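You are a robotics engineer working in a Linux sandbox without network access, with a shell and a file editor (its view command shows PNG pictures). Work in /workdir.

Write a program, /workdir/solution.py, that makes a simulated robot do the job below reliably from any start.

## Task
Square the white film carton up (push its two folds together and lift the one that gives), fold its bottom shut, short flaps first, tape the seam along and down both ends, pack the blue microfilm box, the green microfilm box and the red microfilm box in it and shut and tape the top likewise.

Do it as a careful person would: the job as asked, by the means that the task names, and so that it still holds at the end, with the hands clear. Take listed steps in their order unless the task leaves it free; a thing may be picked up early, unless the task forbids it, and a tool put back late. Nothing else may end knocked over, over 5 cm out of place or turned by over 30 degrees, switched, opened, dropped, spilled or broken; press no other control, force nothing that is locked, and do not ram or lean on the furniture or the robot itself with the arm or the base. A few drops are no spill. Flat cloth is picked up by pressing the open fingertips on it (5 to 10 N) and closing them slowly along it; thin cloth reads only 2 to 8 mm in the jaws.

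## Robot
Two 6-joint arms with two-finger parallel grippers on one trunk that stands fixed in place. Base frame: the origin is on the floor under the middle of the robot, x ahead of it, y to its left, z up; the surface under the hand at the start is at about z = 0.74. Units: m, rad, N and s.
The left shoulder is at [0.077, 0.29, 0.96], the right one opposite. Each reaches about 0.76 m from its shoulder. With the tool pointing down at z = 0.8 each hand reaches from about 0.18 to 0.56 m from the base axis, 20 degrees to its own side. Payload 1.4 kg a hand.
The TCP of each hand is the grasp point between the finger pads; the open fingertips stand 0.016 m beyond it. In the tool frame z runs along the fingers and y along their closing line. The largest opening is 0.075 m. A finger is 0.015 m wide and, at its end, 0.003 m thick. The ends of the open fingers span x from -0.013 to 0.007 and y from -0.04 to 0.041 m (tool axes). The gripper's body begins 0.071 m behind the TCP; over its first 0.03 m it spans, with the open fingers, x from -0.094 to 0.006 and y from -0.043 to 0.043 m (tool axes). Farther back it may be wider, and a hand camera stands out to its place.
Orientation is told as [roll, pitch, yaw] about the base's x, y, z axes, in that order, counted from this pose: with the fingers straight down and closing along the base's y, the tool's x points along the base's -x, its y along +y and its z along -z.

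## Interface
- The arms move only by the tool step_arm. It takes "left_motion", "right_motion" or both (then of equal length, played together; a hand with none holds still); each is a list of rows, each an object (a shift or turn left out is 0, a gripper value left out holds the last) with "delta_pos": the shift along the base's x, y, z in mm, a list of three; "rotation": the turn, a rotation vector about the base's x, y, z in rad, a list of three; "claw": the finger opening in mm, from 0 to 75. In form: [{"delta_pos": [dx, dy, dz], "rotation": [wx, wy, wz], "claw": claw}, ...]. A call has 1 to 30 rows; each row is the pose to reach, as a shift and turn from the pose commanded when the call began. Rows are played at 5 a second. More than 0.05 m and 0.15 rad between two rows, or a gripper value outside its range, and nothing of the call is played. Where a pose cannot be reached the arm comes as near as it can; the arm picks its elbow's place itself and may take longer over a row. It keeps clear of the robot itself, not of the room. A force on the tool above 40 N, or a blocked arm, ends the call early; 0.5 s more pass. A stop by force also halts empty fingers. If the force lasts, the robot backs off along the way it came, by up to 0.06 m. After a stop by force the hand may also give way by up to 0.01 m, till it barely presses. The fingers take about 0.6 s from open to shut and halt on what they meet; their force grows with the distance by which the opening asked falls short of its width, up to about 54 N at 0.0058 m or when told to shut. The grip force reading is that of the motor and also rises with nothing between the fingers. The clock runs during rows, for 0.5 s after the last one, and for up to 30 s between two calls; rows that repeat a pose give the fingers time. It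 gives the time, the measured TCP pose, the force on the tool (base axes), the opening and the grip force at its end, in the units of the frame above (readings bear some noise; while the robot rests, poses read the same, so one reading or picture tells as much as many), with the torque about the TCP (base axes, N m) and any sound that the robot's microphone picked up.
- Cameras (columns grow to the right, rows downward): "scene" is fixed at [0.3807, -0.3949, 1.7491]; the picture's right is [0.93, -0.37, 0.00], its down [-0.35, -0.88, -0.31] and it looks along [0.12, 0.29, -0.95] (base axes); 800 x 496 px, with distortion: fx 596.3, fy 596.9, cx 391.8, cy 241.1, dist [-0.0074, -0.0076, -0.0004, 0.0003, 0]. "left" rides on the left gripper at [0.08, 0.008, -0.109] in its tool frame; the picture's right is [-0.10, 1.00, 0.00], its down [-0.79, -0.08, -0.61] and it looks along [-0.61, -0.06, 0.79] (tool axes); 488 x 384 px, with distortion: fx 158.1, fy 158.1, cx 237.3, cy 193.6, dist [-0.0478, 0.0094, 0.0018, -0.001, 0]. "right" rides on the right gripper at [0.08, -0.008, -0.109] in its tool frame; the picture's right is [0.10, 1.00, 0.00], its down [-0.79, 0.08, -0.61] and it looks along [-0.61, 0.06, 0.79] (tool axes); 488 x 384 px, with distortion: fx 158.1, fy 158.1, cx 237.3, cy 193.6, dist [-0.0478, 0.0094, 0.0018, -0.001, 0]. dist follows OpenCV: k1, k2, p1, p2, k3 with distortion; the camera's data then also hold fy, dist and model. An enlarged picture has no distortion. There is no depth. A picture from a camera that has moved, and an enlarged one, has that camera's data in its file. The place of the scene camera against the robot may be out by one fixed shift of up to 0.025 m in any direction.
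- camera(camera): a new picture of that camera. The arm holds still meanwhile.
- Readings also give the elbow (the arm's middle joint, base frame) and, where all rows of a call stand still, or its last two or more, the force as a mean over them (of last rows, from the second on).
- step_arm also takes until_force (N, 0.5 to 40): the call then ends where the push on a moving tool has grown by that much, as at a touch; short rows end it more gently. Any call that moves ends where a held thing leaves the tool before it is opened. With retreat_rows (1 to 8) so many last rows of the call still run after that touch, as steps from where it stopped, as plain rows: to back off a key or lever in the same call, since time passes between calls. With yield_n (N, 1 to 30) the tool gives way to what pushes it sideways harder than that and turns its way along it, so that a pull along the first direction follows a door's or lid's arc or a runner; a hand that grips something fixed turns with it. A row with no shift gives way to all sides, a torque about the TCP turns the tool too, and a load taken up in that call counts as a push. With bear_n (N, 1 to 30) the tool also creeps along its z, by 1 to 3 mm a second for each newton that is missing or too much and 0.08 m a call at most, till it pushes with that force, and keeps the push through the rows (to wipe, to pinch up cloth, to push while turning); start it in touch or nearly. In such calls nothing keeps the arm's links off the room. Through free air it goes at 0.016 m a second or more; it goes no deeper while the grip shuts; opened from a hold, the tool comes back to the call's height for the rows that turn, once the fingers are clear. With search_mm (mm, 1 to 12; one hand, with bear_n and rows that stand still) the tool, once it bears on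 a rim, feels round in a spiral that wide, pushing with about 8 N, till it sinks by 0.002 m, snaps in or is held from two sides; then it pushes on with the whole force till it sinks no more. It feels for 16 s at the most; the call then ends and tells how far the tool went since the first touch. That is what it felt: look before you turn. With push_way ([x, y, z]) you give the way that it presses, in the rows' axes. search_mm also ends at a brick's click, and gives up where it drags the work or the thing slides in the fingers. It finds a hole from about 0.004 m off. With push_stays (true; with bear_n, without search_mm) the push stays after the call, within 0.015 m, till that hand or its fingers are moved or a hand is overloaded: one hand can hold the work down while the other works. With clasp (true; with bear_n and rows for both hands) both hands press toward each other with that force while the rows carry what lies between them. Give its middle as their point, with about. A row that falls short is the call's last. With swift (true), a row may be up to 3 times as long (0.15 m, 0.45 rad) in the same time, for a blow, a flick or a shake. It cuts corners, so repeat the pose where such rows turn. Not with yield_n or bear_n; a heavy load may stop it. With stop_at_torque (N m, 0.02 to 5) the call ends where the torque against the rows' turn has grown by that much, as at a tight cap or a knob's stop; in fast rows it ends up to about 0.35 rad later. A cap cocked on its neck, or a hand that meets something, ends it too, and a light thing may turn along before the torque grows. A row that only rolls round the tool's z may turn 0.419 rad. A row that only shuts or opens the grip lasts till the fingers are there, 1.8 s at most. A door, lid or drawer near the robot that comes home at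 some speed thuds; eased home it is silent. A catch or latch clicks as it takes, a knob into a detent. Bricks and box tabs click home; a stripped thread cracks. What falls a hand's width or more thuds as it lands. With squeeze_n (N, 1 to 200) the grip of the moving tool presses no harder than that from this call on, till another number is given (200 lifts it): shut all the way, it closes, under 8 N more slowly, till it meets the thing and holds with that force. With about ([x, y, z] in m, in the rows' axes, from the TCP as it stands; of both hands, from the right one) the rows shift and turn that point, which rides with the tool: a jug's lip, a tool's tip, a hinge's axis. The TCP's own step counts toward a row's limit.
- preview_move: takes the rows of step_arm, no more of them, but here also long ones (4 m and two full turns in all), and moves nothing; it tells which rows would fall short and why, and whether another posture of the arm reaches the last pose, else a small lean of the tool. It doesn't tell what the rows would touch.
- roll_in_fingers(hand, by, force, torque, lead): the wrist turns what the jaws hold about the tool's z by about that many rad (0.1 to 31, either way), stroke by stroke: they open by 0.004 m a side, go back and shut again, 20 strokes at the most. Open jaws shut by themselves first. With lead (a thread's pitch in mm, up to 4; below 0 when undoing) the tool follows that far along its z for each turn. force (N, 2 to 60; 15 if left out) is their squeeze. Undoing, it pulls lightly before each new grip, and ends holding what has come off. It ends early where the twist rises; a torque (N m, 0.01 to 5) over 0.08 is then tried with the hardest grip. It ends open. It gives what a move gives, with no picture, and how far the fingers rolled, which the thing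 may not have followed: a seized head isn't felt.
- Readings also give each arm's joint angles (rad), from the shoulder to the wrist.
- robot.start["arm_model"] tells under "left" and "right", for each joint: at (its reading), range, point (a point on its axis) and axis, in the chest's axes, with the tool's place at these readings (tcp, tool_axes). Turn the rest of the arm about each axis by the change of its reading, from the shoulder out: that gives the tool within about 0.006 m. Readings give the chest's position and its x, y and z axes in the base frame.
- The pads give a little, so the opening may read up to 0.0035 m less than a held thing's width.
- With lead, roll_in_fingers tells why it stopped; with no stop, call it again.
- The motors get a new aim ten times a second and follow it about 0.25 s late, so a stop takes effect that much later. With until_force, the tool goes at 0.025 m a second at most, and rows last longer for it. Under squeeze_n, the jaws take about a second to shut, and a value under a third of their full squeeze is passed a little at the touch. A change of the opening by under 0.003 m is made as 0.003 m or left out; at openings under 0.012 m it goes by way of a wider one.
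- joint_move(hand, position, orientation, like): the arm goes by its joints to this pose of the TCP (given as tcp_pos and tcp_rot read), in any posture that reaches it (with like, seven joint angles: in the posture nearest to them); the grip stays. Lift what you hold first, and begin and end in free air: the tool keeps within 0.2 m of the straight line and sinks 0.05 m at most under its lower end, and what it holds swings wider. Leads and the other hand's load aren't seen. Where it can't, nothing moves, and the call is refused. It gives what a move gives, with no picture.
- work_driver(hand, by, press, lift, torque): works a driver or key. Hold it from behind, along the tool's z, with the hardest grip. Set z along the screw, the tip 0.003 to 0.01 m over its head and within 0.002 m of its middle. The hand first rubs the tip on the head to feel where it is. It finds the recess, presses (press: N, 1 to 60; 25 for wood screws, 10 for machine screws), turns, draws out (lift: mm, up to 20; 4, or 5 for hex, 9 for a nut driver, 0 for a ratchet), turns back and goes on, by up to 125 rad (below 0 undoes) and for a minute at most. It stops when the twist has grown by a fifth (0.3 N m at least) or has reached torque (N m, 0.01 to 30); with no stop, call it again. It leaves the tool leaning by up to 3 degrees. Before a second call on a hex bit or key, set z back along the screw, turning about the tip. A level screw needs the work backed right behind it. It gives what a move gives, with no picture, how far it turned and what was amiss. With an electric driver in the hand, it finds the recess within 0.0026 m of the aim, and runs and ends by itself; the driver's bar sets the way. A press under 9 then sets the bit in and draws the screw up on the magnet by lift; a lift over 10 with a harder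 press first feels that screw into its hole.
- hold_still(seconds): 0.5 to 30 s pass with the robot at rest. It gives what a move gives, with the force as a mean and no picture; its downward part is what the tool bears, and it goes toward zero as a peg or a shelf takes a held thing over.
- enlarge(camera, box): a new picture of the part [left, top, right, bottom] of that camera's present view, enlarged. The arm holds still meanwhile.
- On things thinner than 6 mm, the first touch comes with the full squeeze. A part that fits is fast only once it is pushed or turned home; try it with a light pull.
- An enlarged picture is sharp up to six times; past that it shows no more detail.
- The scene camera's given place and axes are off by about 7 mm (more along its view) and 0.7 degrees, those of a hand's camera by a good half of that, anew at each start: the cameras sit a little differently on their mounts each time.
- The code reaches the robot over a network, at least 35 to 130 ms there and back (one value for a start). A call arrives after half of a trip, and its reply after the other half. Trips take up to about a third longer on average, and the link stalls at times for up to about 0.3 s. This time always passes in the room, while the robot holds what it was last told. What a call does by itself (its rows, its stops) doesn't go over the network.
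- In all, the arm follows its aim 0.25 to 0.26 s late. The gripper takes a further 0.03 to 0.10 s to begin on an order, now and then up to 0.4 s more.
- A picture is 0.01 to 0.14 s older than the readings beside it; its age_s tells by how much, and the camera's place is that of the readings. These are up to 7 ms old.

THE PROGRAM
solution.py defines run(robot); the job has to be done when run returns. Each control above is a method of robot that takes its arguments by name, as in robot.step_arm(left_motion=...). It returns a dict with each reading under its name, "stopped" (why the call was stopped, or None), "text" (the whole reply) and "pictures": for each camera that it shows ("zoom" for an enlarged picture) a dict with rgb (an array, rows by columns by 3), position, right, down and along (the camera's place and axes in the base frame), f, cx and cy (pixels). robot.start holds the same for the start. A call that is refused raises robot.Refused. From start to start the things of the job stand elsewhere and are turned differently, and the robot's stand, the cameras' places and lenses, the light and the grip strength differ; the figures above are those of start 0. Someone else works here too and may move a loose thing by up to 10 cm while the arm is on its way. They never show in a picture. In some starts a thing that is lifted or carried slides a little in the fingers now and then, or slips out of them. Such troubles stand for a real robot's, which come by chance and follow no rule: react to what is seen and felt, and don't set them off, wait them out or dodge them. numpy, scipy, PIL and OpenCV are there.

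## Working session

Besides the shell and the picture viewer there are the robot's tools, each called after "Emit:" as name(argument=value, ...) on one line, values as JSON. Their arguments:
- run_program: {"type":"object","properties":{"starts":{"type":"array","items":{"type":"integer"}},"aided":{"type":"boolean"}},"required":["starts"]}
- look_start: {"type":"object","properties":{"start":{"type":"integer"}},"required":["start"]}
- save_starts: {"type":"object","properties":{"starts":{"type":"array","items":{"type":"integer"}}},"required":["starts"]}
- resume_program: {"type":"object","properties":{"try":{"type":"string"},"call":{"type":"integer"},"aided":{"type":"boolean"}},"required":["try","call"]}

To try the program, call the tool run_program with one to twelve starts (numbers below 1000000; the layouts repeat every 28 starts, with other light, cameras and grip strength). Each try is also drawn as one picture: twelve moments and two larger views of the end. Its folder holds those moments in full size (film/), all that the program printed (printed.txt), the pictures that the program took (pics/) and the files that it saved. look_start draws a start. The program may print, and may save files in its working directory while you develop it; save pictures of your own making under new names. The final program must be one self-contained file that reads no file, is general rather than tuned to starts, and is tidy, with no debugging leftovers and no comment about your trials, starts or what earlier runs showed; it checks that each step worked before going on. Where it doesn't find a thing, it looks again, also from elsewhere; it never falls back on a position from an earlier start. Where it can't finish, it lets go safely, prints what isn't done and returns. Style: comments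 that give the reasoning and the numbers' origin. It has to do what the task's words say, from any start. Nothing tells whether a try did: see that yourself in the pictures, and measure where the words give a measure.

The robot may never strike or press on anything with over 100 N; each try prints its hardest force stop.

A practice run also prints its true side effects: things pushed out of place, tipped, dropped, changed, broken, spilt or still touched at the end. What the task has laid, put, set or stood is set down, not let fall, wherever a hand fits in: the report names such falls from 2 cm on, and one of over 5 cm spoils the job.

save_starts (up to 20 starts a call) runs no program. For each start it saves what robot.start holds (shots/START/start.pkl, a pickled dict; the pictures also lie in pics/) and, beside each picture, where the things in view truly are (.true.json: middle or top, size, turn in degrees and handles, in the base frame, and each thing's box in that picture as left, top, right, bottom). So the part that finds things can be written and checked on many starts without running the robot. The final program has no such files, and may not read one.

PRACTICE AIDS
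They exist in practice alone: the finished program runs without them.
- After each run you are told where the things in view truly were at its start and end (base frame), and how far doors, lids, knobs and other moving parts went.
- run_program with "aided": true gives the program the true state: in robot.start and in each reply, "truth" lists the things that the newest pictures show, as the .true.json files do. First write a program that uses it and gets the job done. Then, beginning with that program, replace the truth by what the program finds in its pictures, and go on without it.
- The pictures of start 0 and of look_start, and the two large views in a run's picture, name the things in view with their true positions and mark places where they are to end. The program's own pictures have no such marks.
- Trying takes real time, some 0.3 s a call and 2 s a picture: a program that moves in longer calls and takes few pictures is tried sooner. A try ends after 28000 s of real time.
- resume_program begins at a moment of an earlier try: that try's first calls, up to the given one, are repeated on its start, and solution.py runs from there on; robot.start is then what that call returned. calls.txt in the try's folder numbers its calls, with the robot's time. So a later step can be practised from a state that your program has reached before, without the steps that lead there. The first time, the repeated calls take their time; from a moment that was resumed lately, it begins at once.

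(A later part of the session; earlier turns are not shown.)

```bash
cd /workdir && cat p/55_tape.py && sed -n 1,280p p/60_job.py
```

```text
# ---------------------------------------------------------------- taping

ROLLER_FORCE = 6                           # N; the tape takes from about 3 N on
IN_HAND = app(inv(TAPING_GRIP), ROLLER)
# The tape is heard to come off the roll once every 20 mm: that makes 3 times for a tail and 12 for the seam.
TAIL, SEAM = 3, 12


class Taper:
    """Leads the gun's roller over the shut carton. Points are y, z and the gun's lean, in the frame of the
    carton's top; `out` is the normal of a face. At the end of its long lever the roller is up to 10 mm
    from where it is read, so the faces are felt for, and the way along them is counted by ear."""

    def __init__(self, hands, top):
        self.hands, self.top = hands, top
        self.offset = 0.004 * EX           # where the roller is read, less where it truly is; it sags toward the robot
        self.rips = 0

    def tool(self, point, shift=0.0):
        return self.top @ moved(gun_at(*point), self.offset + shift) @ TAPING_GRIP

    def aim(self, point, out=EZ, lift=0.0, force=0.0):
        return self.hands.pushing("right", self.tool(point, out * lift), -force * self.top[:3, :3] @ out, IN_HAND)

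    def height(self, point, out):
        """How far the roller stands off the face, as that is thought to lie."""
        return np.dot(out, app(inv(self.top) @ self.hands.at("right"), IN_HAND) - self.offset - (0, *point[:2]))

    def lead(self, *aims):
        self.hands.move("right", list(aims), step=0.005, turn=0.05, rest=1)
        self.hands.check_grip("right")
        if "snap" in self.hands.heard and self.rips < TAIL:        # it had caught on the other seam's tail
            self.rips = 0
        self.rips += "rip" in self.hands.heard
        log("      roller", (1e3 * (app(inv(self.top) @ self.hands.at("right"), IN_HAND) - self.offset)).round(), (1e3 * self.offset).round(), self.hands.heard, dev_roller(self) if self.hands.heard and self.rips % 3 == 0 else "")  #D

    def feel(self, point, out, start=0.016):
        """Come down on a face till the roller stays behind its aim. In free air it trails by 4 mm at most."""
        for lift in np.arange(start, -0.035, -0.005):
            self.lead(self.aim(point, out, lift))
            height = self.height(point, out)
            if height > lift + 0.007:
                self.offset += out * height
                log("    felt", dev_roller(self))  #D
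                return
        raise Failed("the roller does not meet the carton")

    def press(self, point, out):
        """Roll on to a point. False if the roller has gone over an edge."""
        self.lead(self.aim(point, out, 0, ROLLER_FORCE))
        if self.height(point, out) < -0.006 and abs(point[0]) > 0.08 and point[1] > -0.025:
            return False
        self.offset += out * self.height(point, out)
        return True

    def lay(self, points, out, total):
        """Roll through the points, less than 20 mm apart, till the tape has been heard so often in all.
        Returns the point reached."""
        k = last = spare = 0
        shifts = [0.012, -0.024, 0.034, -0.044]
        while k < len(points) and self.rips < total + spare:
            before = self.rips
            if not self.press(points[k], out):
                if k > 1 or not shifts:
                    break
                # It has slipped off backward, so it is set down again a little farther on.
                self.lead(self.aim(points[0], out, 0.012))
                self.offset += 0.007 * unit([0, *np.subtract(points[1], points[0])[:2]])
                self.lead(self.aim(points[0], out, 0.012), self.aim(points[0], out))
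                k, shifts = -1, shifts[:-1]
            elif self.rips > before:
                last = k
            elif math.dist(points[k][:2], points[last][:2]) > 0.038:
                if not shifts:
                    break
                # The tape only takes within 13 mm of the seam: go back, and try to one side, then the other.
                self.lead(self.aim(points[k], out), self.aim(points[k], out, 0.012))
                self.offset[0] += shifts.pop(0)
                self.lead(self.aim(points[last], out, 0.012), self.aim(points[last], out))
                k, spare = last - 1, spare + (last > 0)        # there it may be heard a second time
            k += 1
        if self.rips < total:
            raise Failed("the tape has not taken all along")
        self.rips = total
        return points[min(max(k, 1), len(points)) - 1]


# ---------------------------------------------------------------- the job

BENCH_Y = -0.16         # the carton is taped here, where the right hand can lead the gun round both ends
PACK_Y = 0.09           # and packed here, where the left hand reaches straight down into all of it
SLOTS = (-0.062, 0, 0.062)     # along the carton: room for a finger between boxes, and for the gripper at the ends
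CARTON_WEIGHT = 1.2
CLEAR_Y = 0.27          # while it is squared, the carton leans out to y = 0.245


class Job(Carrier):
    def __init__(self, robot):
        super().__init__(robot)
        self.packed = []

    def flat_place(self):
        """Flat, the carton is 0.286 m deep; that fits between the table's edge and the leaflet."""
        return flat_pose(max(0.445, self.front + 0.15), BENCH_Y, 0, TABLE)

    def standing_place(self):
        """A turn of 3 degrees keeps both arms away from their joints' stops while folding and taping."""
        return flat_pose(max(0.43, self.front + 0.1), BENCH_Y, rad(3), TABLE)

    def packing_place(self):
        return flat_pose(max(0.39, self.front + 0.1), PACK_Y, 0, TABLE)

    def survey(self):
        if not self.calibrated:
            self.calibrate()
        view = self.view()
        self.read_table(view)
        seen = {colour: spot_box(view, colour) for colour in COLOURS}
        self.loose = {colour: T for colour, T in seen.items() if T is not None}
        self.find_carton()
        for name in KINDS:
            if name not in self.loose:
                self.find(name)

    def park_gun(self):
        """Lay the gun out of the right arm's way, and turned so that it can be taken for taping."""
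        self.bring_gun(self.free("gun", [flat_pose(max(0.36, self.front + 0.06), y, rad(yaw), TABLE + GUN_HALF[2])
                                         for y in (-0.67, -0.65, -0.63) for yaw in (30, 40)], 0.015))

    def park_boxes(self):
        """Stand the boxes where they leave room for the work, and can be taken from straight above."""
        carton = Carton(self.packing_place(), True, lower=SHUT)
        # A straight hand reaches 0.55 m out; a deep stand leaves just room for three boxes in a row.
        first = max(self.front + 0.028, 0.28)
        xs = np.arange(first, 0.551, min(0.085, (0.55 - first) / 2))
        row = [flat_pose(x, y, rad(yaw), TABLE + BOX[2]) for between_them in (0, 0.02, 0.04, 0.06)
               for y in (0.35, 0.33, 0.4, 0.45) for x in xs + between_them for yaw in (90, 270)]

        def parked(colour, T):
            later = Room({**{name: box for name, box in self.obstacles().items()
                             if not name.startswith((colour, "carton"))}, **carton.plates()})
            corners = block(T, BOX)
            return (corners[:, 1].min() > CLEAR_Y and corners[:, 1].max() < self.left_edge + 0.01
                    and any(self.fits(colour, T, grip, later, 0.004) for grip in PACKING_GRIPS))

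        for _ in range(6):
            for colour in COLOURS:
                if colour not in self.packed and colour not in self.loose:
                    self.find(colour)
            waiting = [c for c in COLOURS if c not in self.packed and not parked(c, self.loose[c])]
            if not waiting:
                return
            plans = []
            for colour in waiting:
                places = [T for T in self.free(colour, row, 0.03) if parked(colour, T)]
                for rank, least in enumerate((0.012, 0.003)):
                    if self.plan_shift(colour, self.loose[colour], BOX_GRIPS, [places], least):
                        plans.append((rank, -self.loose[colour][1, 3], colour, places))
                        break
            if not plans:
                raise Failed("no grip reaches the %s box" % waiting[0])
            self.shift(min(plans)[2], BOX_GRIPS, min(plans)[3])
        raise Failed("the boxes are still in the way")

    def drag(self):
        """Slide the flat carton to the bench under a fingertip of each hand."""
        goal = self.flat_place()
        for _ in range(4):
            self.look()
            start = self.carton.place
            shift, turn = apart(start, goal)
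            if shift < 0.022 and turn < rad(6):
                return

            def tip(hand, place, height, force=0.0):
                point = app(place, [-0.03, spots[hand], height])
                out = (point - self.arm[hand].point[0]) * [1, 1, 0]
                lean = np.interp(np.linalg.norm(out), [0.4, 0.56, 0.6], [0, rad(22), rad(28)])
                T = tip_pose(point, axes(unit(out) * math.sin(lean) - EZ * math.cos(lean), -out))
                return self.pushing(hand, T, -force * EZ)

            # If the left hand can't reach it yet, the right one begins alone, on the carton's middle.
            spots = {"left": 0.07, "right": -0.2}
            if math.dist(app(start, [-0.03, 0.07, 0])[:2], self.arm["left"].point[0, :2]) > 0.6:
                spots = {"right": -WIDE}
            for hand in spots:
                self.travel(hand, tip(hand, start, 0.05), 0.0)
            self.check_carton()
            self.go(**{h: tip(h, start, 0.012) for h in spots}, step=0.01)
            self.go(**{h: tip(h, start, 0.004, 5) for h in spots}, step=0.004, rest=2)
            ends = {h: goal @ inv(start) @ self.at(h) for h in spots}
            self.go(**{h: [tip(h, between(start, goal, f), 0.004, 5) for f in np.linspace(0.1, 1, 10)] for h in spots},
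                    step=0.012, rest=2)
            self.catch_up(ends)
            self.carton.place = goal
            self.go(**{h: raised(self.at(h), 0.04) for h in spots}, step=0.01)
        raise Failed("the flat carton does not follow the fingers")

    def look(self, *shapes):
        view = self.find_carton(*shapes)
        self.check_boxes(view)
        return view

    def square(self):
        """The left fingertip holds the lower layer by the ledge where its long flap sticks out, 4 mm
        beyond the short flap above. The right one pushes the right fold toward the left one and, as it
        gives, lifts it along its arc. A crease only keeps 90 degrees after a bend to 135 held for 25 s."""
        self.drag()
        place = self.carton.place

        def left(x, z):
            return place @ tip_pose([x, 0, z], leaning(1, 10, 28))

        def right(point, angle=0):
            tilt = np.interp(angle, [0, 50, 90, 170], [0.25, 0.6, 0.7, 0.4])
            pitch = np.interp(angle, [90, 130], [0.4, 0.2])        # its camera has to pass the left wrist
            return place @ tip_pose(point, rot(EX, tilt) @ rot(EY, -pitch) @ DOWN, (0, 0.003, 0.016))

        def arc(angle, r=0.155):
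            way = rot(EX, -rad(angle))
            return right([0, -LONG, 0.003] + way @ [0, -r, -np.interp(angle, [0, 20], [-low, 0.004])], angle)

        self.travel("left", left(-0.11, 0.04), 0.0)
        self.travel("right", right([0, -0.308, 0.04]), 0.0)
        self.check_carton()
        # The fingertips are not quite where they are read, so both feel for their level first.
        self.go(left(-0.11, 0.022), right([0, -0.308, 0.014]), step=0.01)
        self.go(left(-0.11, 0), right([0, -0.308, -0.008]), step=0.004, rest=1)
        top = app(self.at("left"), TIP)[2] - TABLE
        low = app(self.at("right"), (0, 0.003, 0.016))[2] - TABLE
        log("    levels", top - 0.0112, low)  #D
        self.move("left", [left(-0.11, top + 0.01), left(-0.165, top + 0.01), left(-0.165, top - 0.004)], step=0.01)
        self.move("left", left(-0.134, top - 0.004), step=0.004)
        self.go(left(-0.132, top - 0.02), right([0, -0.303, low + 0.002]), step=0.004)
        self.move("right", [arc(angle) for angle in (*range(0, 20, 2), *range(20, 136, 5))], step=0.01)
        self.wait(25)
        self.move("right", [arc(angle) for angle in range(130, 74, -5)] + [arc(65, 0.2)])
        self.move("left", [left(-0.15, top + 0.03), left(-0.19, top + 0.06)], step=0.015)
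        self.carton.square = 90.0
        self.withdraw("left")
        self.look(*[replace(self.carton, square=angle) for angle in (90, 80, 100, 65, 45, 25, FLAT)])
        if abs(self.carton.square - 90) > 10:
            raise Failed("the carton has not stayed square")

    def stand_up(self, goal):
        """Raise the lying carton by its upper long flap, so that the end that faced the robot points up.
        That is mostly a roll of the wrist. Its far lower edge slides toward the robot meanwhile."""
        after = replace(self.carton, place=goal, standing=True, square=90.0)
        depth = after.middle()[2, 3] - TABLE
        start = self.carton.place @ pose([depth, -2 * WIDE * math.cos(rad(self.carton.square)), 0])

        def grip(angle, slant):
            edge = between(start, goal @ pose(-(WIDE + CARD) * EX), np.interp(angle, [10, 65], [0, 1]))
            middle = edge @ pose(EZ * np.interp(angle, [0, 10, 70, 90], [0, 0.008, 0.008, 0]), rot(EY, rad(angle - 90)))
            # The wrist's pitch ends short of the lying flap's level, so at first it bends that a little.
            return middle @ pose([WIDE + CARD, 0, depth]) @ edge_grip(slant, np.interp(angle, [0, 45], [22, 0]))

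        def way(slant):
            poses = [grip(angle, slant) for angle in range(0, 91, 5)]
            return [moved(poses[0], -0.04 * start[:3, 0])] + poses + [moved(poses[-1], [0, 0.03, 0.035])]

        poses = max(map(way, range(55, 81, 5)), key=lambda poses: min(map(self.arm["left"].slack, poses)))
        self.withdraw("right")
        self.travel("left", poses[0], 0.055, margin=0.015)
        self.check_carton()
        self.move("left", poses[1], step=0.01)
        self.grip_flaps("left")
        self.move("left", [self.pushing("left", T, CARTON_WEIGHT / 2 * EZ) for T in poses[2:-2]] + [poses[-2]],
                  step=0.012, turn=0.045, rest=2)
        self.jaws("left", 0.024)
        self.move("left", poses[-1], step=0.012)
        self.carton = after
        self.look()

    def carry_carton(self, goal):
        """Set the standing carton at goal, by its two open short flaps."""
        weight = CARTON_WEIGHT + sum(KINDS[colour].weight for colour in self.packed)

        def grips(carton, lift=0.0):
            return [self.pushing(h, raised(carton.middle() @ flap_grip(SIDE[h]), lift),
                                 (lift > 0) * weight / 2 * EZ, (0, 0, 0)) for h in HANDS]

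        for _ in range(3):
            shift, turn = apart(self.carton.place, goal)
            if shift < 0.018 and turn < rad(4):
                return
            before, after = self.carton, replace(self.carton, place=goal)
            for hand, T in zip(HANDS, grips(before)):
                self.travel(hand, backed(T, 0.055), 0.055, margin=0.015)
            self.check_carton()
            self.go(*grips(before), step=0.012)
            self.grip_flaps(*HANDS)
            self.go(*map(list, zip(grips(before, 0.01), grips(after, 0.01))), step=0.012, turn=0.05, rest=1)
            self.go(*grips(after), step=0.005, rest=1)
            self.go(claw=dict.fromkeys(HANDS, 0.03), rest=3)
            self.go(*[backed(self.aim[h], 0.055) for h in HANDS], step=0.02)
            self.carton = after
            self.look()
        raise Failed("the carton does not stay where it is set down")

    def grip_flaps(self, *hands):
        self.go(claw=dict.fromkeys(hands, 0.0), rest=2, squeeze_n=30)
        self.wait(0.5)
        log("    flap", *[self.width(h) for h in hands])  #D
        if not all(0.0012 < self.width(h) < 0.006 for h in hands):
            raise Failed("a flap is not between the fingers")

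    def push_over(self):
        """Push the taped carton to the middle of the table, with two spread fingertips on its right end."""
        def tips(place, gap):
            return place @ tip_pose([0, -LONG - CARD - gap, 0.15], leaning(-1, 40, 20))

        start = self.carton.place
        goal = flat_pose(start[0, 3], 0, 0, TABLE)
        if start[1, 3] > -0.025:
            return
        self.travel("right", tips(start, 0.035), JAWS_OPEN, margin=0.018)
        self.check_carton()
        self.move("right", [tips(start, 0.004), tips(goal, 0.002)], step=0.008, rest=1)
        self.move("right", tips(goal, 0.035), step=0.015)
        self.carton.place = goal
        self.look()

    def lay_down(self):
        """Lay the carton on its far side, so that its open flaps face the robot. With those under it there
        is nothing to grip, so it is clasped between two fingertips on its end walls. They are set off its
        centre of mass, so that it swings most of the way round when lifted; lowering it about its far
        edge does the rest."""
        self.push_over()
        carton, goal = self.carton, flat_pose(max(0.51, self.front + 0.155), 0, 0, TABLE)
        pivot = np.array([-0.068, 0, 0.15])
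        span = 2 * (LONG + CARD)

        def tips(axle, turn, press=0.0, lift=0.0, back=0.0):
            # The wrists have only just the range for this slant, and less of it farther apart.
            return [self.pushing(h, axle @ pose(SIDE[h] * (span / 2 + back) * EY) @ clasp(SIDE[h], 77 - 150 * back, turn),
                                 lift * EZ - SIDE[h] * press * axle[:3, 1]) for h in HANDS]

        def carry(axles, turn, step):
            self.go(*map(list, zip(*[tips(axle, turn, 10, CARTON_WEIGHT / 2) for axle in axles])), step=step, rest=2)

        axle = carton.place @ pose(pivot)
        for hand, T in zip(HANDS, tips(axle, -30, back=0.026)):
            self.travel(hand, T, 0.0, margin=0.015)
        self.check_carton()
        self.go(*tips(axle, -30), step=0.008)
        # The fingertips are not quite where they are read, so the carton itself tells their distance.
        for _ in range(2):
            self.go(*tips(axle, -30, 10), step=0.005, rest=2)
            left, right = (app(inv(axle) @ self.at(h), (0.005, 0, 0.016)) for h in HANDS)
            span = left[1] - right[1]
            log("    span", span, left, right, self.reply["left_ft_force"], self.reply["right_ft_force"])  #D
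            if abs(span - 2 * (LONG + CARD)) > 0.022:
                raise Failed("the fingertips have not met the carton's end walls")
        arm = pivot - (WIDE + CARD) * EX
        arc = [goal @ pose(rot(EY, rad(angle)) @ arm - (WALL + FLAP) * EX) for angle in np.linspace(66, 90, 5)]
        height = np.linalg.norm(arm) + 0.016
        carry([pose(app(carton.place, [pivot[0] + 0.05, 0, height]), goal[:3, :3])], 10, 0.008)
        carry([moved(arc[0], [-0.01, 0, TABLE + height - arc[0][2, 3]])], 10, 0.012)
        self.wait(1)
        self.view()  #D
        carry(arc, 10, 0.008)
        self.go(*tips(arc[-1], 10, back=0.004), step=0.006)
        self.go(*tips(arc[-1], 0, back=0.026), step=0.012)
        self.carton = Carton(goal, upper=carton.lower, lower=carton.upper)
```

```bash
cd /workdir && sed -n 280,560p p/60_job.py
```

```text
        self.carton = Carton(goal, upper=carton.lower, lower=carton.upper)
        self.look(self.carton, replace(carton, place=goal))
        if self.carton.standing:
            raise Failed("the carton has not turned over")

    def crease(self, most):
        """Fold both short flaps in at once, so that the pushes cancel. Held down for a while, they spring
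        back only halfway. Between slippery fingertips the open tube would fold up flat again, so the pads
        do the first part; from there on the flaps themselves keep it square."""
        def tips(shape, *angles):
            return [[self.carton.top() @ shape(SIDE[h], angle) for angle in angles] for h in HANDS]

        if self.carton.upper[1] < 20:
            for hand, (T,) in zip(HANDS, tips(fork, -16)):
                self.travel(hand, backed(T, 0.06), FORK, margin=0.015)
            self.check_carton()
            self.go(*tips(fork, -16, *range(-5, 56, 5)), step=0.012)
            self.wait(8)
            self.view()  #D
            self.go(*tips(fork, *range(50, 14, -5)))
            self.go(*[backed(self.aim[h], 0.055) for h in HANDS], step=0.02)
            self.carton.upper = (0, 25, 0, 25)
            self.look()
        for hand, (T,) in zip(HANDS, tips(creaser, 0)):
            self.travel(hand, T, 0.0, margin=0.015)
        self.check_carton()
        self.go(*tips(creaser, *np.linspace(10, most, 12)))
        self.wait(12)
        self.go(*tips(creaser, *np.linspace(most, 45, 7)))
        self.go(*[raised(T, 0.05) for T, in tips(creaser, 40)])
        self.carton.upper = (0, 52, 0, 52)

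    def close(self):
        """Shut the upper flaps, the short ones first. The left hand stays on them till they are taped."""
        if self.carton.upper == OPEN:
            self.carry_carton(self.standing_place())
        if self.carton.upper[1] < 50:
            self.crease(108 if self.carton.lower == OPEN else 100)        # with boxes inside they go no deeper
        self.look()
        top = self.carton.top()
        if not self.carton.taped:
            self.fold_far_flap(top)
            if self.carton.upper[0] < 20:
                self.crease_near_flap(top)
        self.hold_lid(top)

    def check_down(self, hand, top):
        """The fingertips are as low as the lid only if the flap under them is shut."""
        tip = app(inv(top) @ self.at(hand), TIP)
        log("    down", hand, tip)  #D
        if not -0.008 < tip[2] < CARD + 0.008:
            raise Failed("a long flap is not shut")

    def fold_far_flap(self, top):
        """The left hand folds it over the short flaps, and the right one takes over and keeps it down."""
        near, _, far, _ = self.carton.upper
        self.travel("left", top @ backed(long_grip(1, far), 0.06), 0.042, margin=0.018)
        if far < 35:                           # from there on, the far flap itself keeps the short ones down
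            self.travel("right", top @ presser(0.08), 0.0, margin=0.015)
            self.check_carton()
            self.move("right", top @ presser(-0.004), step=0.01, rest=1)
        self.move("left", top @ long_grip(1, far), step=0.01)
        self.grip_flaps("left")
        if far < 35:
            self.move("left", [top @ long_grip(1, angle) for angle in range(5, 46, 5)])
            self.move("right", top @ presser(0.09), step=0.02)
        self.move("left", [top @ long_grip(1, angle) for angle in range(50, 76, 5)])
        self.carton.upper = (near, 90, 73, 90)
        # Any steeper, the flap's spring would drive the carton out from under the fingertips.
        self.travel("right", top @ anchor(73, 0.025), 0.0, margin=0.012)
        self.move("right", self.pushing("right", top @ anchor(73), -6 * EZ), step=0.008, rest=1)
        self.jaws("left", 0.012)
        self.go(raised(top @ backed(long_grip(1, 73), 0.06), 0.004), self.pushing("right", top @ anchor(78), -8 * EZ),
                step=0.01)
        self.move("right", self.pushing("right", top @ anchor(90), -14 * EZ), step=0.006, rest=2)
        self.carton.upper = (near, 90, 90, 90)
        self.check_down("right", top)

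    def crease_near_flap(self, top):
        """A fingertip can't fold a fresh long flap: it would shove the carton round instead."""
        self.travel("left", top @ backed(long_grip(-1, 0), 0.06), 0.042, margin=0.012)
        self.move("left", top @ long_grip(-1, 0), step=0.01)
        self.grip_flaps("left")
        self.move("left", [top @ long_grip(-1, angle) for angle in range(5, 76, 5)])
        self.wait(6)
        self.move("left", [top @ long_grip(-1, angle) for angle in range(70, 44, -5)])
        self.jaws("left", 0.016)
        self.move("left", top @ backed(long_grip(-1, 45), 0.06), step=0.012)
        self.carton.upper = (SPRUNG, 90, 90, 90)

    def hold_lid(self, top):
        """One left fingertip folds the near flap down, which takes 5 N; the other lands on the far one."""
        if self.carton.taped:
            self.travel("left", top @ holder(90, 0.03), STRADDLE, margin=0.012)
            way = [(90, 0), (90, 12)]
        else:
            self.travel("left", raised(top @ holder(25), 0.03), STRADDLE, margin=0.012)
            way = [(25, 0), (36, 2), *((angle, 4.5) for angle in range(45, 91, 5)), (90, 12)]
        self.move("left", [self.pushing("left", top @ holder(angle), -force * top[:3, :3] @ on_flap(-EX, 0, angle, 0)[2])
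                           for angle, force in way], step=0.008, rest=2)
        self.check_down("left", top)
        self.bear("left", -15 * EZ)
        self.carton.upper = SHUT
        if not self.carton.taped:
            self.let_up("right")
            self.bear("left", -15 * EZ)
        self.find_carton()
        self.check_down("left", self.carton.top())

    def tape(self):
        """Lead the gun's roller up the right end wall, along the seam and down the left end wall."""
        self.park_gun()
        if "left" not in self.pressing:
            self.close()
        self.take("gun", lambda T: TAPING_GRIP)
        park, top = self.held["right"][2], self.carton.top()
        gun = Taper(self, top)
        wall, lid = LONG + CARD + ROLLER_R, CARD + ROLLER_R
        points = [(-wall, z, -20) for z in np.arange(-0.05, 0.04, 0.006)]
        self.travel("right", gun.tool(points[0], -0.04 * EY), margin=0.02, step=0.03)
        self.check_carton()
        gun.feel(points[0], -EY)
        felt = gun.offset[1]                   # pressing bends the arm, so the light touch tells more
        end = gun.lay(points, -EY, TAIL)
        # The flaps' cut edges would catch the roller, so it is lifted round the corners.
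        gun.lead(gun.aim(end, -EY, 0.004))
        # The tail is last heard 8 mm under the edge; if it was later, the gun has slid down in the fingers.
        gun.offset[1:] = felt, max(end[1] + 0.008, 0)
        points = [(y, lid, 15) for y in np.arange(-0.11, -0.05, 0.006)]
        gun.lead(gun.aim((-wall - 0.004, lid + 0.014, -10)), gun.aim(points[0], EZ, 0.016))
        gun.feel(points[0], EZ, start=0.006)
        end = gun.lay(points, EZ, TAIL + 2)
        # The tape now holds the flaps, and the left hand gets out of the way.
        self.carton.taped = True
        self.let_up("left")
        self.withdraw("left", 0.0)
        ys = [*np.arange(end[0] + 0.01, 0.07, 0.01), *np.arange(0.075, 0.14, 0.005)]
        end = gun.lay([(y, lid, np.interp(y, [-0.03, 0.07], [15, 80])) for y in ys], EZ, TAIL + SEAM)
        gun.offset[1] += end[0] - (LONG - 0.01)
        points = [(wall, z, 95) for z in np.arange(-0.006, -0.076, -0.008)]
        gun.lead(gun.aim((LONG - 0.01, lid + 0.012, 85)), gun.aim((wall + 0.016, lid + 0.008, 90)), gun.aim(points[0], EY, 0.016))
        # The carton would slide away from the roller on its end wall, so the left hand comes back on the lid.
        self.travel("left", top @ steadier(0.025), margin=0.015)
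        self.move("left", [top @ steadier(), self.pushing("left", top @ steadier(), -10 * EZ)], step=0.006, rest=1)
        self.check_down("left", top)
        self.bear("left", -14 * EZ)
        gun.feel(points[0], EY, start=0.01)
        z = gun.lay(points, EY, 2 * TAIL + SEAM)[1] - 0.004
        # The tape parts at the blade as the gun is carried off.
        gun.lead(gun.aim((wall, z, 95), EY, 0, ROLLER_FORCE), gun.aim((wall + 0.004, z, 95)), gun.aim((wall + 0.03, z + 0.01, 92)))
        self.let_up("left")
        self.withdraw("left")
        self.set_down("right", park)
        view = self.look()
        seam = view.px(app(self.carton.top(), [(0, y, CARD) for y in np.linspace(-0.11, 0.11, 23)])).astype(int)
        covered = grown(view.colour["orange"], 3)[seam[:, 1], seam[:, 0]].mean()
        log("    covered", covered)  #D
        if covered < 0.85:
            raise Failed("the tape does not cover the seam")

    def pack(self):
        """Stand the boxes side by side across the carton. High up the arm only reaches with a leaning
        hand, and only the carton's left end; so each box goes in there and straightens on the way down."""
        for colour, y in zip(COLOURS, SLOTS):
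            if colour in self.packed:
                continue
            self.carry_carton(self.packing_place())

            def choose(T):
                room = self.room([colour])
                return max(PACKING_GRIPS, key=lambda grip: self.fits(colour, T, grip, room, 0.004))

            def over(y, height):
                T = self.carton.place @ flat_pose(-0.016, y, np.pi * (grip[0, 0] > 0), 2 * CARD + BOX[2]) @ grip
                lean = np.interp(height, [0.02, 0.22], [0, rad(28)])
                return pose(T[:3, 3] + EZ * height, rot(self.carton.place[:3, 1], -lean) @ T[:3, :3])

            self.take(colour, choose)
            grip = self.held["left"][1]
            self.travel("left", over(SLOTS[-1], 0.225), margin=0.016, step=0.03)
            self.check_carton()
            self.check_grip("left")
            way = [over(SLOTS[-1], height) for height in np.linspace(0.205, 0.025, 10)] + [over(y, 0.02)]
            self.move("left", [self.pushing("left", T) for T in way], step=0.012)
            self.move("left", self.pushing("left", over(y, -0.002)), step=0.006, rest=2)
            log("    in", app(inv(over(y, 0)), self.at("left")[:3, 3]), self.reply["left_ft_force"])  #D
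            self.check_grip("left")
            if apart(self.at("left"), over(y, 0))[0] > 0.015:
                raise Failed("the %s box does not go down into the carton" % colour)
            self.release("left")
            self.jaws("left", 0.052)
            self.packed.append(colour)
            self.move("left", [over(y, 0.045), over(SLOTS[-1], 0.06), over(SLOTS[-1], 0.15)], step=0.02)
        self.look()

    def return_gun(self):
        if "gun" in self.home:
            self.bring_gun([self.home["gun"]])
        for hand in HANDS:
            self.withdraw(hand)

    def steps(self):
        return [("finding the things", self.survey),
                ("moving the tape gun aside", self.park_gun),
                ("moving the boxes aside", self.park_boxes),
                ("squaring the carton", self.square),
                ("standing it bottom up", lambda: self.stand_up(self.standing_place())),
                ("folding the bottom shut", self.close),
                ("taping the bottom", self.tape),
                ("laying the carton on its side", self.lay_down),
                ("standing it upright", lambda: self.stand_up(self.packing_place())),
                ("packing the boxes", self.pack),
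                ("folding the top shut", self.close),
                ("taping the top", self.tape),
                ("putting the tape gun back", self.return_gun)]

    def free_hand(self, hand):
        """Take a hand off whatever it touches, and set down what it still holds."""
        if hand in self.held and self.width(hand) < KINDS[self.held[hand][0]].width - 0.008:
            self.release(hand)
        if hand in self.pressing:
            self.let_up(hand)
        elif self.gap(hand, "") < 0.015:
            self.move(hand, self.pushing(hand, self.at(hand)), step=0.01)
            if hand not in self.held:
                self.jaws(hand, min(self.width(hand) + 0.02, JAWS_OPEN))
            self.back_off(hand)

    def let_go(self, keep_lid=False):
        """After a mishap: free both hands and bring them out of the way. The left one may stay on the lid."""
        hands = [h for h in HANDS if not (keep_lid and h in self.pressing and not self.carton.taped)]
        for hand in hands:
            with suppress(Failed, self.robot.Refused):
                self.free_hand(hand)
        if "left" in hands and self.carton is not None and self.carton.upper[2] > SPRUNG and not self.carton.taped:
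            self.carton.upper = (min(self.carton.upper[0], SPRUNG), 87, SPRUNG, 87)
        for hand in 2 * hands:                 # one arm may be in the other's way the first time
            with suppress(Failed, self.robot.Refused):
                if hand in self.held:
                    self.set_down(hand, self.held[hand][2])
                self.withdraw(hand)

    def attempt(self, name, step):
        """Do a step; after a mishap let go, look again and go on from what is there, up to four times."""
        for count in range(4):
            try:
                if count:
                    self.let_go(keep_lid=count == 1)
                    if self.calibrated:
                        self.look()
                if step not in (self.survey, self.park_gun, self.return_gun) and "left" not in self.pressing:
                    self.park_boxes()
                step()
                return True
            except (Failed, self.robot.Refused) as trouble:
                print("Trouble with %s: %s." % (name, trouble))
                log("    TROUBLE", name, trouble)  #D
                self.view()  #D
        return False


def run(robot):
    job = Job(robot)
    steps = job.steps()
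    for k, (name, step) in enumerate(steps):
        if not job.attempt(name, step):
            job.let_go()
            if step != job.return_gun:
                with suppress(Failed, robot.Refused):
                    job.return_gun()
                    steps.pop()
            print("Not done: %s." % "; ".join(name for name, _ in steps[k:]))
            return
    print("The carton is packed, shut and taped.")
```

```bash
cd /workdir && cat p/10_arm.py p/20_hands.py
```

```text
# ---------------------------------------------------------------- the arms

JOINTS = [0, 1, 3, 4, 5, 6]                # of the seven readings the third is a fixed dummy
STIFFNESS = np.array([300, 350, 350, 17, 13.5, 11.5])     # N m / rad: joint torque over lag, as read


class Arm:
    """Kinematics from robot.start: a yaw joint, three parallel pitch joints, a wrist yaw and a roll."""

    def __init__(self, start, hand):
        model = start["arm_model"][hand]
        chest = pose(start["chest position"], np.array(start["chest axes"]).T)
        self.at = np.array(model["at"])[JOINTS]
        self.axis = np.array([unit(chest[:3, :3] @ model["axis"][i]) for i in JOINTS])
        self.point = app(chest, np.array(model["point"])[JOINTS])
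        self.lo, self.hi = np.array(model["range"])[JOINTS].T
        tool = np.array(model["tool_axes"])
        self.tool = chest @ pose(model["tcp"], axes(tool[2], tool[0]))
        # The last two axes meet in the wrist point, which is fixed in the tool and lies in the arm's plane.
        self.point[4] += self.axis[4] * np.dot(self.point[5] - self.point[4], self.axis[4])
        self.wrist = app(inv(self.tool), self.point[4])
        self.heading = math.atan2(*(self.point[3] - self.point[0])[1::-1])
        plane = (self.point - self.point[0]) @ rot(EZ, self.heading)
        self.shoulder = plane[1, [0, 2]]
        links = np.diff(plane[1:5, [0, 2]], axis=0)
        self.length, self.slope = np.hypot(*links.T), np.arctan2(links[:, 1], links[:, 0])
        self.sense = -np.sign(self.axis[1:4] @ rot(EZ, self.heading)[:, 1])

    def chain(self, q):
        """The tool's pose, and the joints' places and axes."""
        T, points, directions = np.eye(4), [], []
        for axis, point, turn in zip(self.axis, self.point, q - self.at):
            points.append(T[:3, :3] @ point + T[:3, 3])
            directions.append(T[:3, :3] @ axis)
            R = cv2.Rodrigues(axis * turn)[0]
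            T = T @ pose(point - R @ point, R)
        return T @ self.tool, np.array(points), np.array(directions)

    def fk(self, q):
        return self.chain(q)[0]

    def ik(self, T, margin=0.02):
        """The joint angles for a tool pose, or None if any comes nearer to its stop than margin."""
        wrist = app(T, self.wrist) - self.point[0]
        heading = math.atan2(wrist[1], wrist[0])
        along = T[:3, 2] @ rot(EZ, heading)
        pitch = math.atan2(along[2], along[0])
        r = math.hypot(wrist[0], wrist[1]) - self.shoulder[0] - self.length[2] * math.cos(pitch)
        h = wrist[2] - self.shoulder[1] - self.length[2] * math.sin(pitch)
        a, b = self.length[:2]
        cosine = (r * r + h * h - a * a - b * b) / (2 * a * b)
        if abs(cosine) > 0.985:            # a straight elbow has no stiffness along the arm to plan on
            return None
        bend = math.acos(cosine)
        upper = math.atan2(h, r) + math.atan2(b * math.sin(bend), a + b * cosine)
        change = wrap(np.array([upper, upper - bend, pitch]) - self.slope)
        q = self.at.copy()
        q[0] += wrap(heading - self.heading) * np.sign(self.axis[0, 2])
        q[1:4] += self.sense * wrap(np.diff(change, prepend=0.0))
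        if np.any(q[:4] < self.lo[:4] + margin) or np.any(q[:4] > self.hi[:4] - margin):
            return None
        # What is left of the orientation is a turn about the fifth axis and then one about the sixth.
        rest = self.tool[:3, :3] @ self.fk(q)[:3, :3].T @ T[:3, :3] @ self.tool[:3, :3].T
        five, six = self.axis[4:]
        turn = math.atan2(np.dot(np.cross(six, rest @ six), five), np.dot(six, rest @ six))
        rest = rot(five, -turn) @ rest
        q[4] += turn
        q[5] = wrap(q[5] + math.atan2(np.dot(np.cross(five, rest @ five), six), np.dot(five, rest @ five)))
        return q if np.all(q > self.lo + margin) and np.all(q < self.hi - margin) else None

    def slack(self, T):
        """How far the joint nearest to its stop is from it at this pose."""
        q = self.ik(T, 0.0)
        return -1.0 if q is None else np.minimum(q - self.lo, self.hi - q).min()

    def against(self, T, loads):
        """The pose to ask for so that the tool comes to rest at T under these loads, each a point of the
        tool and the force on it. The joints give like springs, so this also sets the force of a push."""
        q = self.ik(T, -1.0)
        if q is None:
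            raise Failed("a pose is out of reach")
        _, points, directions = self.chain(q)
        torque = sum((np.cross(app(T, at) - points, force) * directions).sum(1) for at, force in loads)
        return self.fk(q - torque / STIFFNESS)

    def balls(self, q, on_tool):
        """The arm and what rides on its tool, as rows of x, y, z, radius. The forearm does not start at
        the elbow's axis but from a housing 0.06 m out from it; the fifth joint's motor stands out, too."""
        T, joint, directions = self.chain(q)
        line = joint[3] - joint[2]
        corner = joint[2] + 0.057 * line - 0.23 * self.sense[1] * np.cross(line, directions[2])
        motor = unit(np.cross(directions[3], joint[4] - joint[3])) * self.sense[2]
        links = [np.c_[np.linspace(a, b, n), np.full(n, radius)] for a, b, n, radius in (
            (joint[4], joint[4] + 0.07 * motor, 3, 0.033), (joint[3], joint[4], 3, 0.04),
            (corner, joint[3], 8, 0.04), (joint[1], joint[2], 7, 0.045))]
        return np.vstack([moved_balls(T, on_tool)] + links)


def gripper_balls(opening):
    """The gripper in its own frame, as the hand and scene cameras show it: wedge-shaped fingers, flat on
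    the +x side and slanted on the other, then the rail, the motor, the wrist and the camera on its stalk."""
    balls = []
    for z in (0.016, 0.006, -0.005, -0.018, -0.032, -0.046, -0.06):
        slant = np.interp(-z, [-0.016, 0.03, 0.06], [-0.006, -0.045, -0.095])
        thick = np.interp(-z, [-0.016, 0.009, 0.065], [0.003, 0.007, 0.026])
        for x in np.linspace(slant, 0.007, int((0.007 - slant) / 0.022) + 2):
            balls += [(x, s * (opening / 2 + t), z, 0.0) for s in (-1, 1) for t in (0.0, thick)]
    balls += [(x, y, -0.081, 0.012) for x in np.linspace(-0.085, -0.005, 5) for y in np.linspace(-0.033, 0.033, 4)]
    balls += [(-0.044, 0, z, 0.032) for z in (-0.11, -0.135, -0.167)]
    balls += [(x, 0, -0.122, 0.01) for x in (0.0, 0.02, 0.04, 0.06)] + [(0.087, 0, -0.12, 0.02)]
    return np.array(balls)


class Room:
    """Obstacles as boxes, each a pose and its half sizes."""

    def __init__(self, boxes):
        self.names = list(boxes)
        self.R = np.array([T[:3, :3] for T, _ in boxes.values()])
        self.middle = np.array([T[:3, 3] for T, _ in boxes.values()])
        self.half = np.array([half for _, half in boxes.values()], float)

    def gaps(self, balls):
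        """How far each box is from the nearest ball."""
        d = np.abs((balls[None, :, :3] - self.middle[:, None]) @ self.R) - self.half[:, None]
        return (np.linalg.norm(np.maximum(d, 0), axis=2) + np.minimum(d.max(2), 0) - balls[:, 3]).min(1)


def moved_balls(T, balls):
    return np.c_[app(T, balls[:, :3]), balls[:, 3]]


def ball_gap(a, b):
    return (np.linalg.norm(a[:, None, :3] - b[None, :, :3], axis=2) - a[:, 3:] - b[:, 3]).min()


def find_way(start, goal, free, lo, hi):
    """Joint angles leading from start to goal through free postures: straight if that is free, else by
    two trees grown toward each other (RRT-connect), and then with its corners cut."""
    def clear(a, b):
        n = int(np.abs(b - a).max() / 0.04) + 1
        order = sorted(range(1, n + 1), key=lambda i: -(i & -i))      # coarse to fine, to fail early
        return all(free(a + (b - a) * i / n) for i in order)

    def grow(tree, target):
        i = int(np.argmin(np.linalg.norm(np.array([path[-1] for path in tree]) - target, axis=1)))
        step = target - tree[i][-1]
        q = tree[i][-1] + step * min(1.0, 0.35 / max(np.abs(step).max(), 1e-9))
        if not clear(tree[i][-1], q):
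            return None
        tree.append(tree[i] + [q])
        return q

    if clear(start, goal):
        return [start, goal]
    dice = np.random.default_rng(0)
    trees = [[start]], [[goal]]
    for k in range(1500):
        one, other = trees[k % 2], trees[1 - k % 2]
        around = start + (goal - start) * dice.random()
        q = grow(one, np.clip(around + dice.normal(0, 0.4 + k / 600, 6), lo, hi))
        met = q
        while met is not None:
            met = grow(other, q)
            if met is not None and np.allclose(met, q):
                way = trees[0][-1] + trees[1][-1][-2::-1]
                for _ in range(40):
                    i, j = sorted(dice.integers(0, len(way), 2))
                    if j > i + 1 and clear(way[i], way[j]):
                        way = way[:i + 1] + way[j:]
                return way
    return None




# ---------------------------------------------------------------- moving

ARM_GAP = 0.03                             # the robot refuses to bring its arms much nearer to each other
NO_BALLS = np.zeros((0, 4))
LONGEST_ROW = 0.048, 0.145                 # m and rad, just within what the robot accepts


def rows_along(ways, step, turn):
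    """Rows, each a pose for every hand, that lead them together through their lists of poses."""
    rows = []
    for k in range(min(map(len, ways.values())) - 1):
        n = max(1, math.ceil(max(max(np.divide(apart(w[k], w[k + 1]), (step, turn))) for w in ways.values())))
        rows += [{h: between(w[k], w[k + 1], (i + 1) / n) for h, w in ways.items()} for i in range(n)]
    return rows


class Hands:
    """Both arms: what they were last told, where they are, and moves along lines or round obstacles."""

    def __init__(self, robot):
        self.robot = robot
        self.reply = robot.start
        # The robot's own model of each arm gives poses as they are read and told. Ours gives them as they
        # truly are, once the zeros of its joints are known; all but `read` and `told` goes by ours.
        self.model = {h: Arm(robot.start, h) for h in HANDS}
        self.arm = {h: Arm(robot.start, h) for h in HANDS}
        self.told = {h: self.read(h) for h in HANDS}
        self.aim = dict(self.told)
        self.load = {h: NO_BALLS for h in HANDS}               # balls of what is carried, in the tool frame
        self.weight = {h: [] for h in HANDS}                   # and its weight as a load
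        self.pressing = set()                                  # hands that stay where they bear on something
        self.heard = ""                                        # the sounds during the last move

    def obstacles(self):
        return {}

    def read(self, hand):
        turn = Rotation.from_euler("xyz", self.reply[hand + "_tcp_rot"]).as_matrix()
        return pose(self.reply[hand + "_tcp_pos"], turn @ DOWN)

    def at(self, hand):
        q = self.joints(hand)
        return self.arm[hand].fk(q) @ inv(self.model[hand].fk(q)) @ self.read(hand)

    def as_read(self, hand, T):
        q = self.arm[hand].ik(T, -1.0)
        if q is None:
            raise Failed("a pose is out of reach")
        return self.model[hand].fk(q)

    def set_zeros(self, hand, zeros):
        self.arm[hand].at = self.model[hand].at - zeros
        self.aim[hand] = self.at(hand)

    def joints(self, hand):
        return np.array(self.reply[hand + "_joint angles"])[JOINTS]

    def width(self, hand):
        return self.reply[hand + "_width"]

    def shape(self, hand, opening=None):
        return np.vstack([gripper_balls(self.width(hand) if opening is None else opening), self.load[hand]])

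    def carry(self, hand, grip=None, balls=NO_BALLS, weight=0.0, middle=(0, 0, 0)):
        """Note what a hand holds; grip is the tool's pose in the thing's frame."""
        back = np.eye(4) if grip is None else inv(grip)
        self.load[hand] = moved_balls(back, balls)
        self.weight[hand] = [(app(back, middle), -weight * EZ)]

    def pushing(self, hand, T, force=(0, 0, 0), at=TIP):
        """The aim with which the tool rests at T, bears what it carries and pushes with this force."""
        return self.arm[hand].against(T, self.weight[hand] + [(at, -np.asarray(force, float))])

    def wait(self, seconds):
        self.reply = self.robot.hold_still(seconds=seconds)

    def go(self, left=None, right=None, step=0.03, turn=0.1, claw=None, rest=0, **options):
        """Straight moves through one pose or a list of them for each hand, by step and turn a row, with
        `rest` still rows at the end. claw gives openings in m."""
        claw = claw or {}
        goals = {h: T if isinstance(T, list) else [T] for h, T in zip(HANDS, (left, right)) if T is not None}
        ways = {h: [self.told[h]] + [self.as_read(h, T) for T in goals[h]] for h in goals}
        count = max([len(w) for w in ways.values()] + [2])
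        ways.update({h: [self.told[h]] * count for h in claw if h not in ways})
        rows = rows_along(ways, step, turn)
        rows += rows[-1:] * rest
        self.heard = ""
        try:
            while rows := rows[self.play(rows[:30], claw, options):]:
                rows[:1] = rows_along({h: [self.told[h], rows[0][h]] for h in ways}, *LONGEST_ROW)
        except Failed:
            self.aim.update({h: self.at(h) for h in goals})
            raise
        self.aim.update({h: goals[h][-1] for h in goals})

    def play(self, rows, claw, options):
        """One call of the robot; returns how many of the rows are done with."""
        told, read = dict(self.told), {h: self.read(h) for h in HANDS}
        motion = {h + "_motion": [{"delta_pos": (1e3 * (row[h][:3, 3] - told[h][:3, 3])).tolist(),
                                   "rotation": rotvec(row[h][:3, :3] @ told[h][:3, :3].T).tolist(),
                                   **({"claw": 1e3 * claw[h]} if h in claw else {})} for row in rows]
                  for h in rows[0]}
        self.reply = self.robot.step_arm(**motion, **options)
        self.heard += str(self.reply.get("heard", ""))
        if why := self.reply["stopped"]:
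            # The robot counts on from where both tools were at the stop, so a resting hand has let up, too.
            self.told = {**read, **{h: self.read(h) for h in rows[0]}}
            for h in HANDS:
                if h not in rows[0] and apart(read[h], told[h])[0] > 0.003:
                    self.play(rows_along({h: [read[h], told[h]]}, 0.008, 0.05), {}, {})
            if "left the tool" not in why or any(len(self.load[h]) for h in rows[0]):
                raise Failed("a move was cut short: " + why.split(";")[0])
            # A flap sliding off an empty hand counts as a lost load, too; that move simply goes on.
            return int(re.search(r"row (\d+)", why).group(1)) - 1
        # A row that falls short is the call's last, and the robot counts on from as far as it got.
        short = re.findall(r"(\w+) hand out of reach.*?row (\d+).*?short by ([\d.]+) m and ([\d.]+)", self.reply["text"])
        done = min([int(row) for _, row, _, _ in short] + [len(rows)])
        self.told.update(rows[done - 1])
        for h, _, *lack in short:
            before, lack = ([told] + rows)[done - 1][h], np.array(lack, float)
            share = np.dot(lack, (17, 1)) / (np.dot(apart(before, self.told[h]), (17, 1)) + 1e-6)  # told in mm and degrees
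            self.told[h] = between(self.told[h], before, min(share, 1.0))
        if any(float(shift) > 0.006 or float(turn) > 0.04 for _, _, shift, turn in short):
            raise Failed("the %s arm does not get where it should" % short[0][0])
        return done

    def move(self, hand, poses, claw=None, **options):
        self.go(**{hand: poses}, claw=None if claw is None else {hand: claw}, **options)

    def jaws(self, hand, opening, **options):
        self.go(claw={hand: opening}, rest=2, **options)

    def bear(self, hand, force):
        """Push with this force, and no other, from where the tool is, and stay there."""
        self.move(hand, self.pushing(hand, self.at(hand), force), step=0.008, rest=1)
        self.pressing.add(hand)

    def let_up(self, hand):
        self.pressing.discard(hand)
        self.move(hand, self.at(hand), step=0.008, rest=1)
        self.move(hand, raised(self.aim[hand], 0.04), step=0.01)

    def catch_up(self, ends):
        """Soft arms trail what friction holds back, so add what these hands still lack of their ends."""
        for _ in range(3):
            self.go(**{h: moved(self.aim[h], (T - self.at(h))[:3, 3] * [1, 1, 0]) for h, T in ends.items()},
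                    step=0.006, rest=2)

    def room(self, ignore=()):
        return Room({name: box for name, box in self.obstacles().items() if not name.startswith(tuple(ignore))})

    def clearance(self, hand, poses, shape, room, margin=0.06):
        """The least gap to the obstacles over these poses; -1 if one of them is out of reach."""
        joints = []
        for T in poses:
            joints.append(self.arm[hand].ik(T, margin))
            if joints[-1] is None:
                return -1.0
        return min(room.gaps(self.arm[hand].balls(q, shape)).min() for q in joints)

    def gap(self, hand, name, T=None):
        """How near the hand and its load are to the obstacles of this name."""
        room = Room({key: box for key, box in self.obstacles().items() if key.startswith(name)})
        return room.gaps(moved_balls(self.at(hand) if T is None else T, self.shape(hand))).min()

    def back_off(self, hand):
        """Draw the hand back along its fingers, upward or aside, whichever way is the most open."""
        T = self.at(hand)
        ways = [[moved(T, way * d) for d in (0.012, 0.025, 0.04, 0.055)]
                for way in (-T[:3, 2], EZ, unit(EZ - T[:3, 2] * 1.01), SIDE[hand] * EY, -EX)]
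        ways = [way for way in ways if self.arm[hand].slack(way[-1]) > 0.03] or ways[:1]
        way = max(ways, key=lambda way: sum(self.gap(hand, "", T) for T in way))
        self.move(hand, self.pushing(hand, way[-1]), step=0.012)

    def withdraw(self, hand, claw=None):
        self.travel(hand, pose([0.3, SIDE[hand] * 0.4, 1.0], rot(EY, -rad(15)) @ DOWN), claw)
        # Free and empty, a hand rests within 4 mm of what it is told; any more is left over from a stop.
        if not len(self.load[hand]) and np.greater(apart(self.told[hand], self.read(hand)), (0.005, 0.025)).any():
            self.told[hand], self.aim[hand] = self.read(hand), self.at(hand)

    def travel(self, hand, goal, claw=None, ignore=(), margin=0.025, step=0.04):
        """Bring one hand to a pose, round the obstacles and the other arm."""
        arm, other = self.arm[hand], OTHER[hand]
        goal = self.pushing(hand, goal)
        start, end = arm.ik(self.aim[hand], -0.01), arm.ik(goal, 0.0)
        if end is None:
            raise Failed("a pose is out of the %s arm's reach" % hand)
        start = self.joints(hand) if start is None else start
        room = self.room(ignore)
        shape = self.shape(hand) if claw is None else np.vstack([self.shape(hand), gripper_balls(claw)])
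        fellow = self.arm[other].balls(self.joints(other), self.shape(other))[::2]

        def gaps(q):
            balls = arm.balls(q, shape)
            return np.append(room.gaps(balls), ball_gap(balls[::2], fellow) - ARM_GAP)

        # What is nearer than the margin at either end may be passed as near as that, but only near that end.
        ends = [(q, np.minimum(gaps(q), margin) - 0.003) for q in (start, end)]
        if ends[1][1].min() < -0.015:
            log("    goal", dict(zip(room.names + ["arm"], gaps(end).round(3))))  #D
            raise Failed("the %s arm has no room at its goal" % hand)

        def free(q):
            need = np.min([least + 0.06 * np.abs(q - there).max() for there, least in ends], axis=0)
            return np.all(gaps(q) > np.minimum(need, np.maximum(ends[0][1], ends[1][1])))

        way = find_way(start, end, free, np.maximum(arm.lo + 0.05, [-1.6, -1, 0.4, -2, 0, -3]), arm.hi - 0.05)
        if way is None:
            raise Failed("no free way for the %s arm" % hand)
        poses = []
        for a, b in zip(way, way[1:]):
            n = int(max(np.abs(b - a).max() / 0.09, apart(arm.fk(a), arm.fk(b))[0] / (0.8 * step))) + 1
            poses += [arm.fk(a + (b - a) * (i + 1) / n) for i in range(n)] + [arm.fk(b)]
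        self.move(hand, poses[:-1], claw, step=step + 0.008, turn=LONGEST_ROW[1])
```

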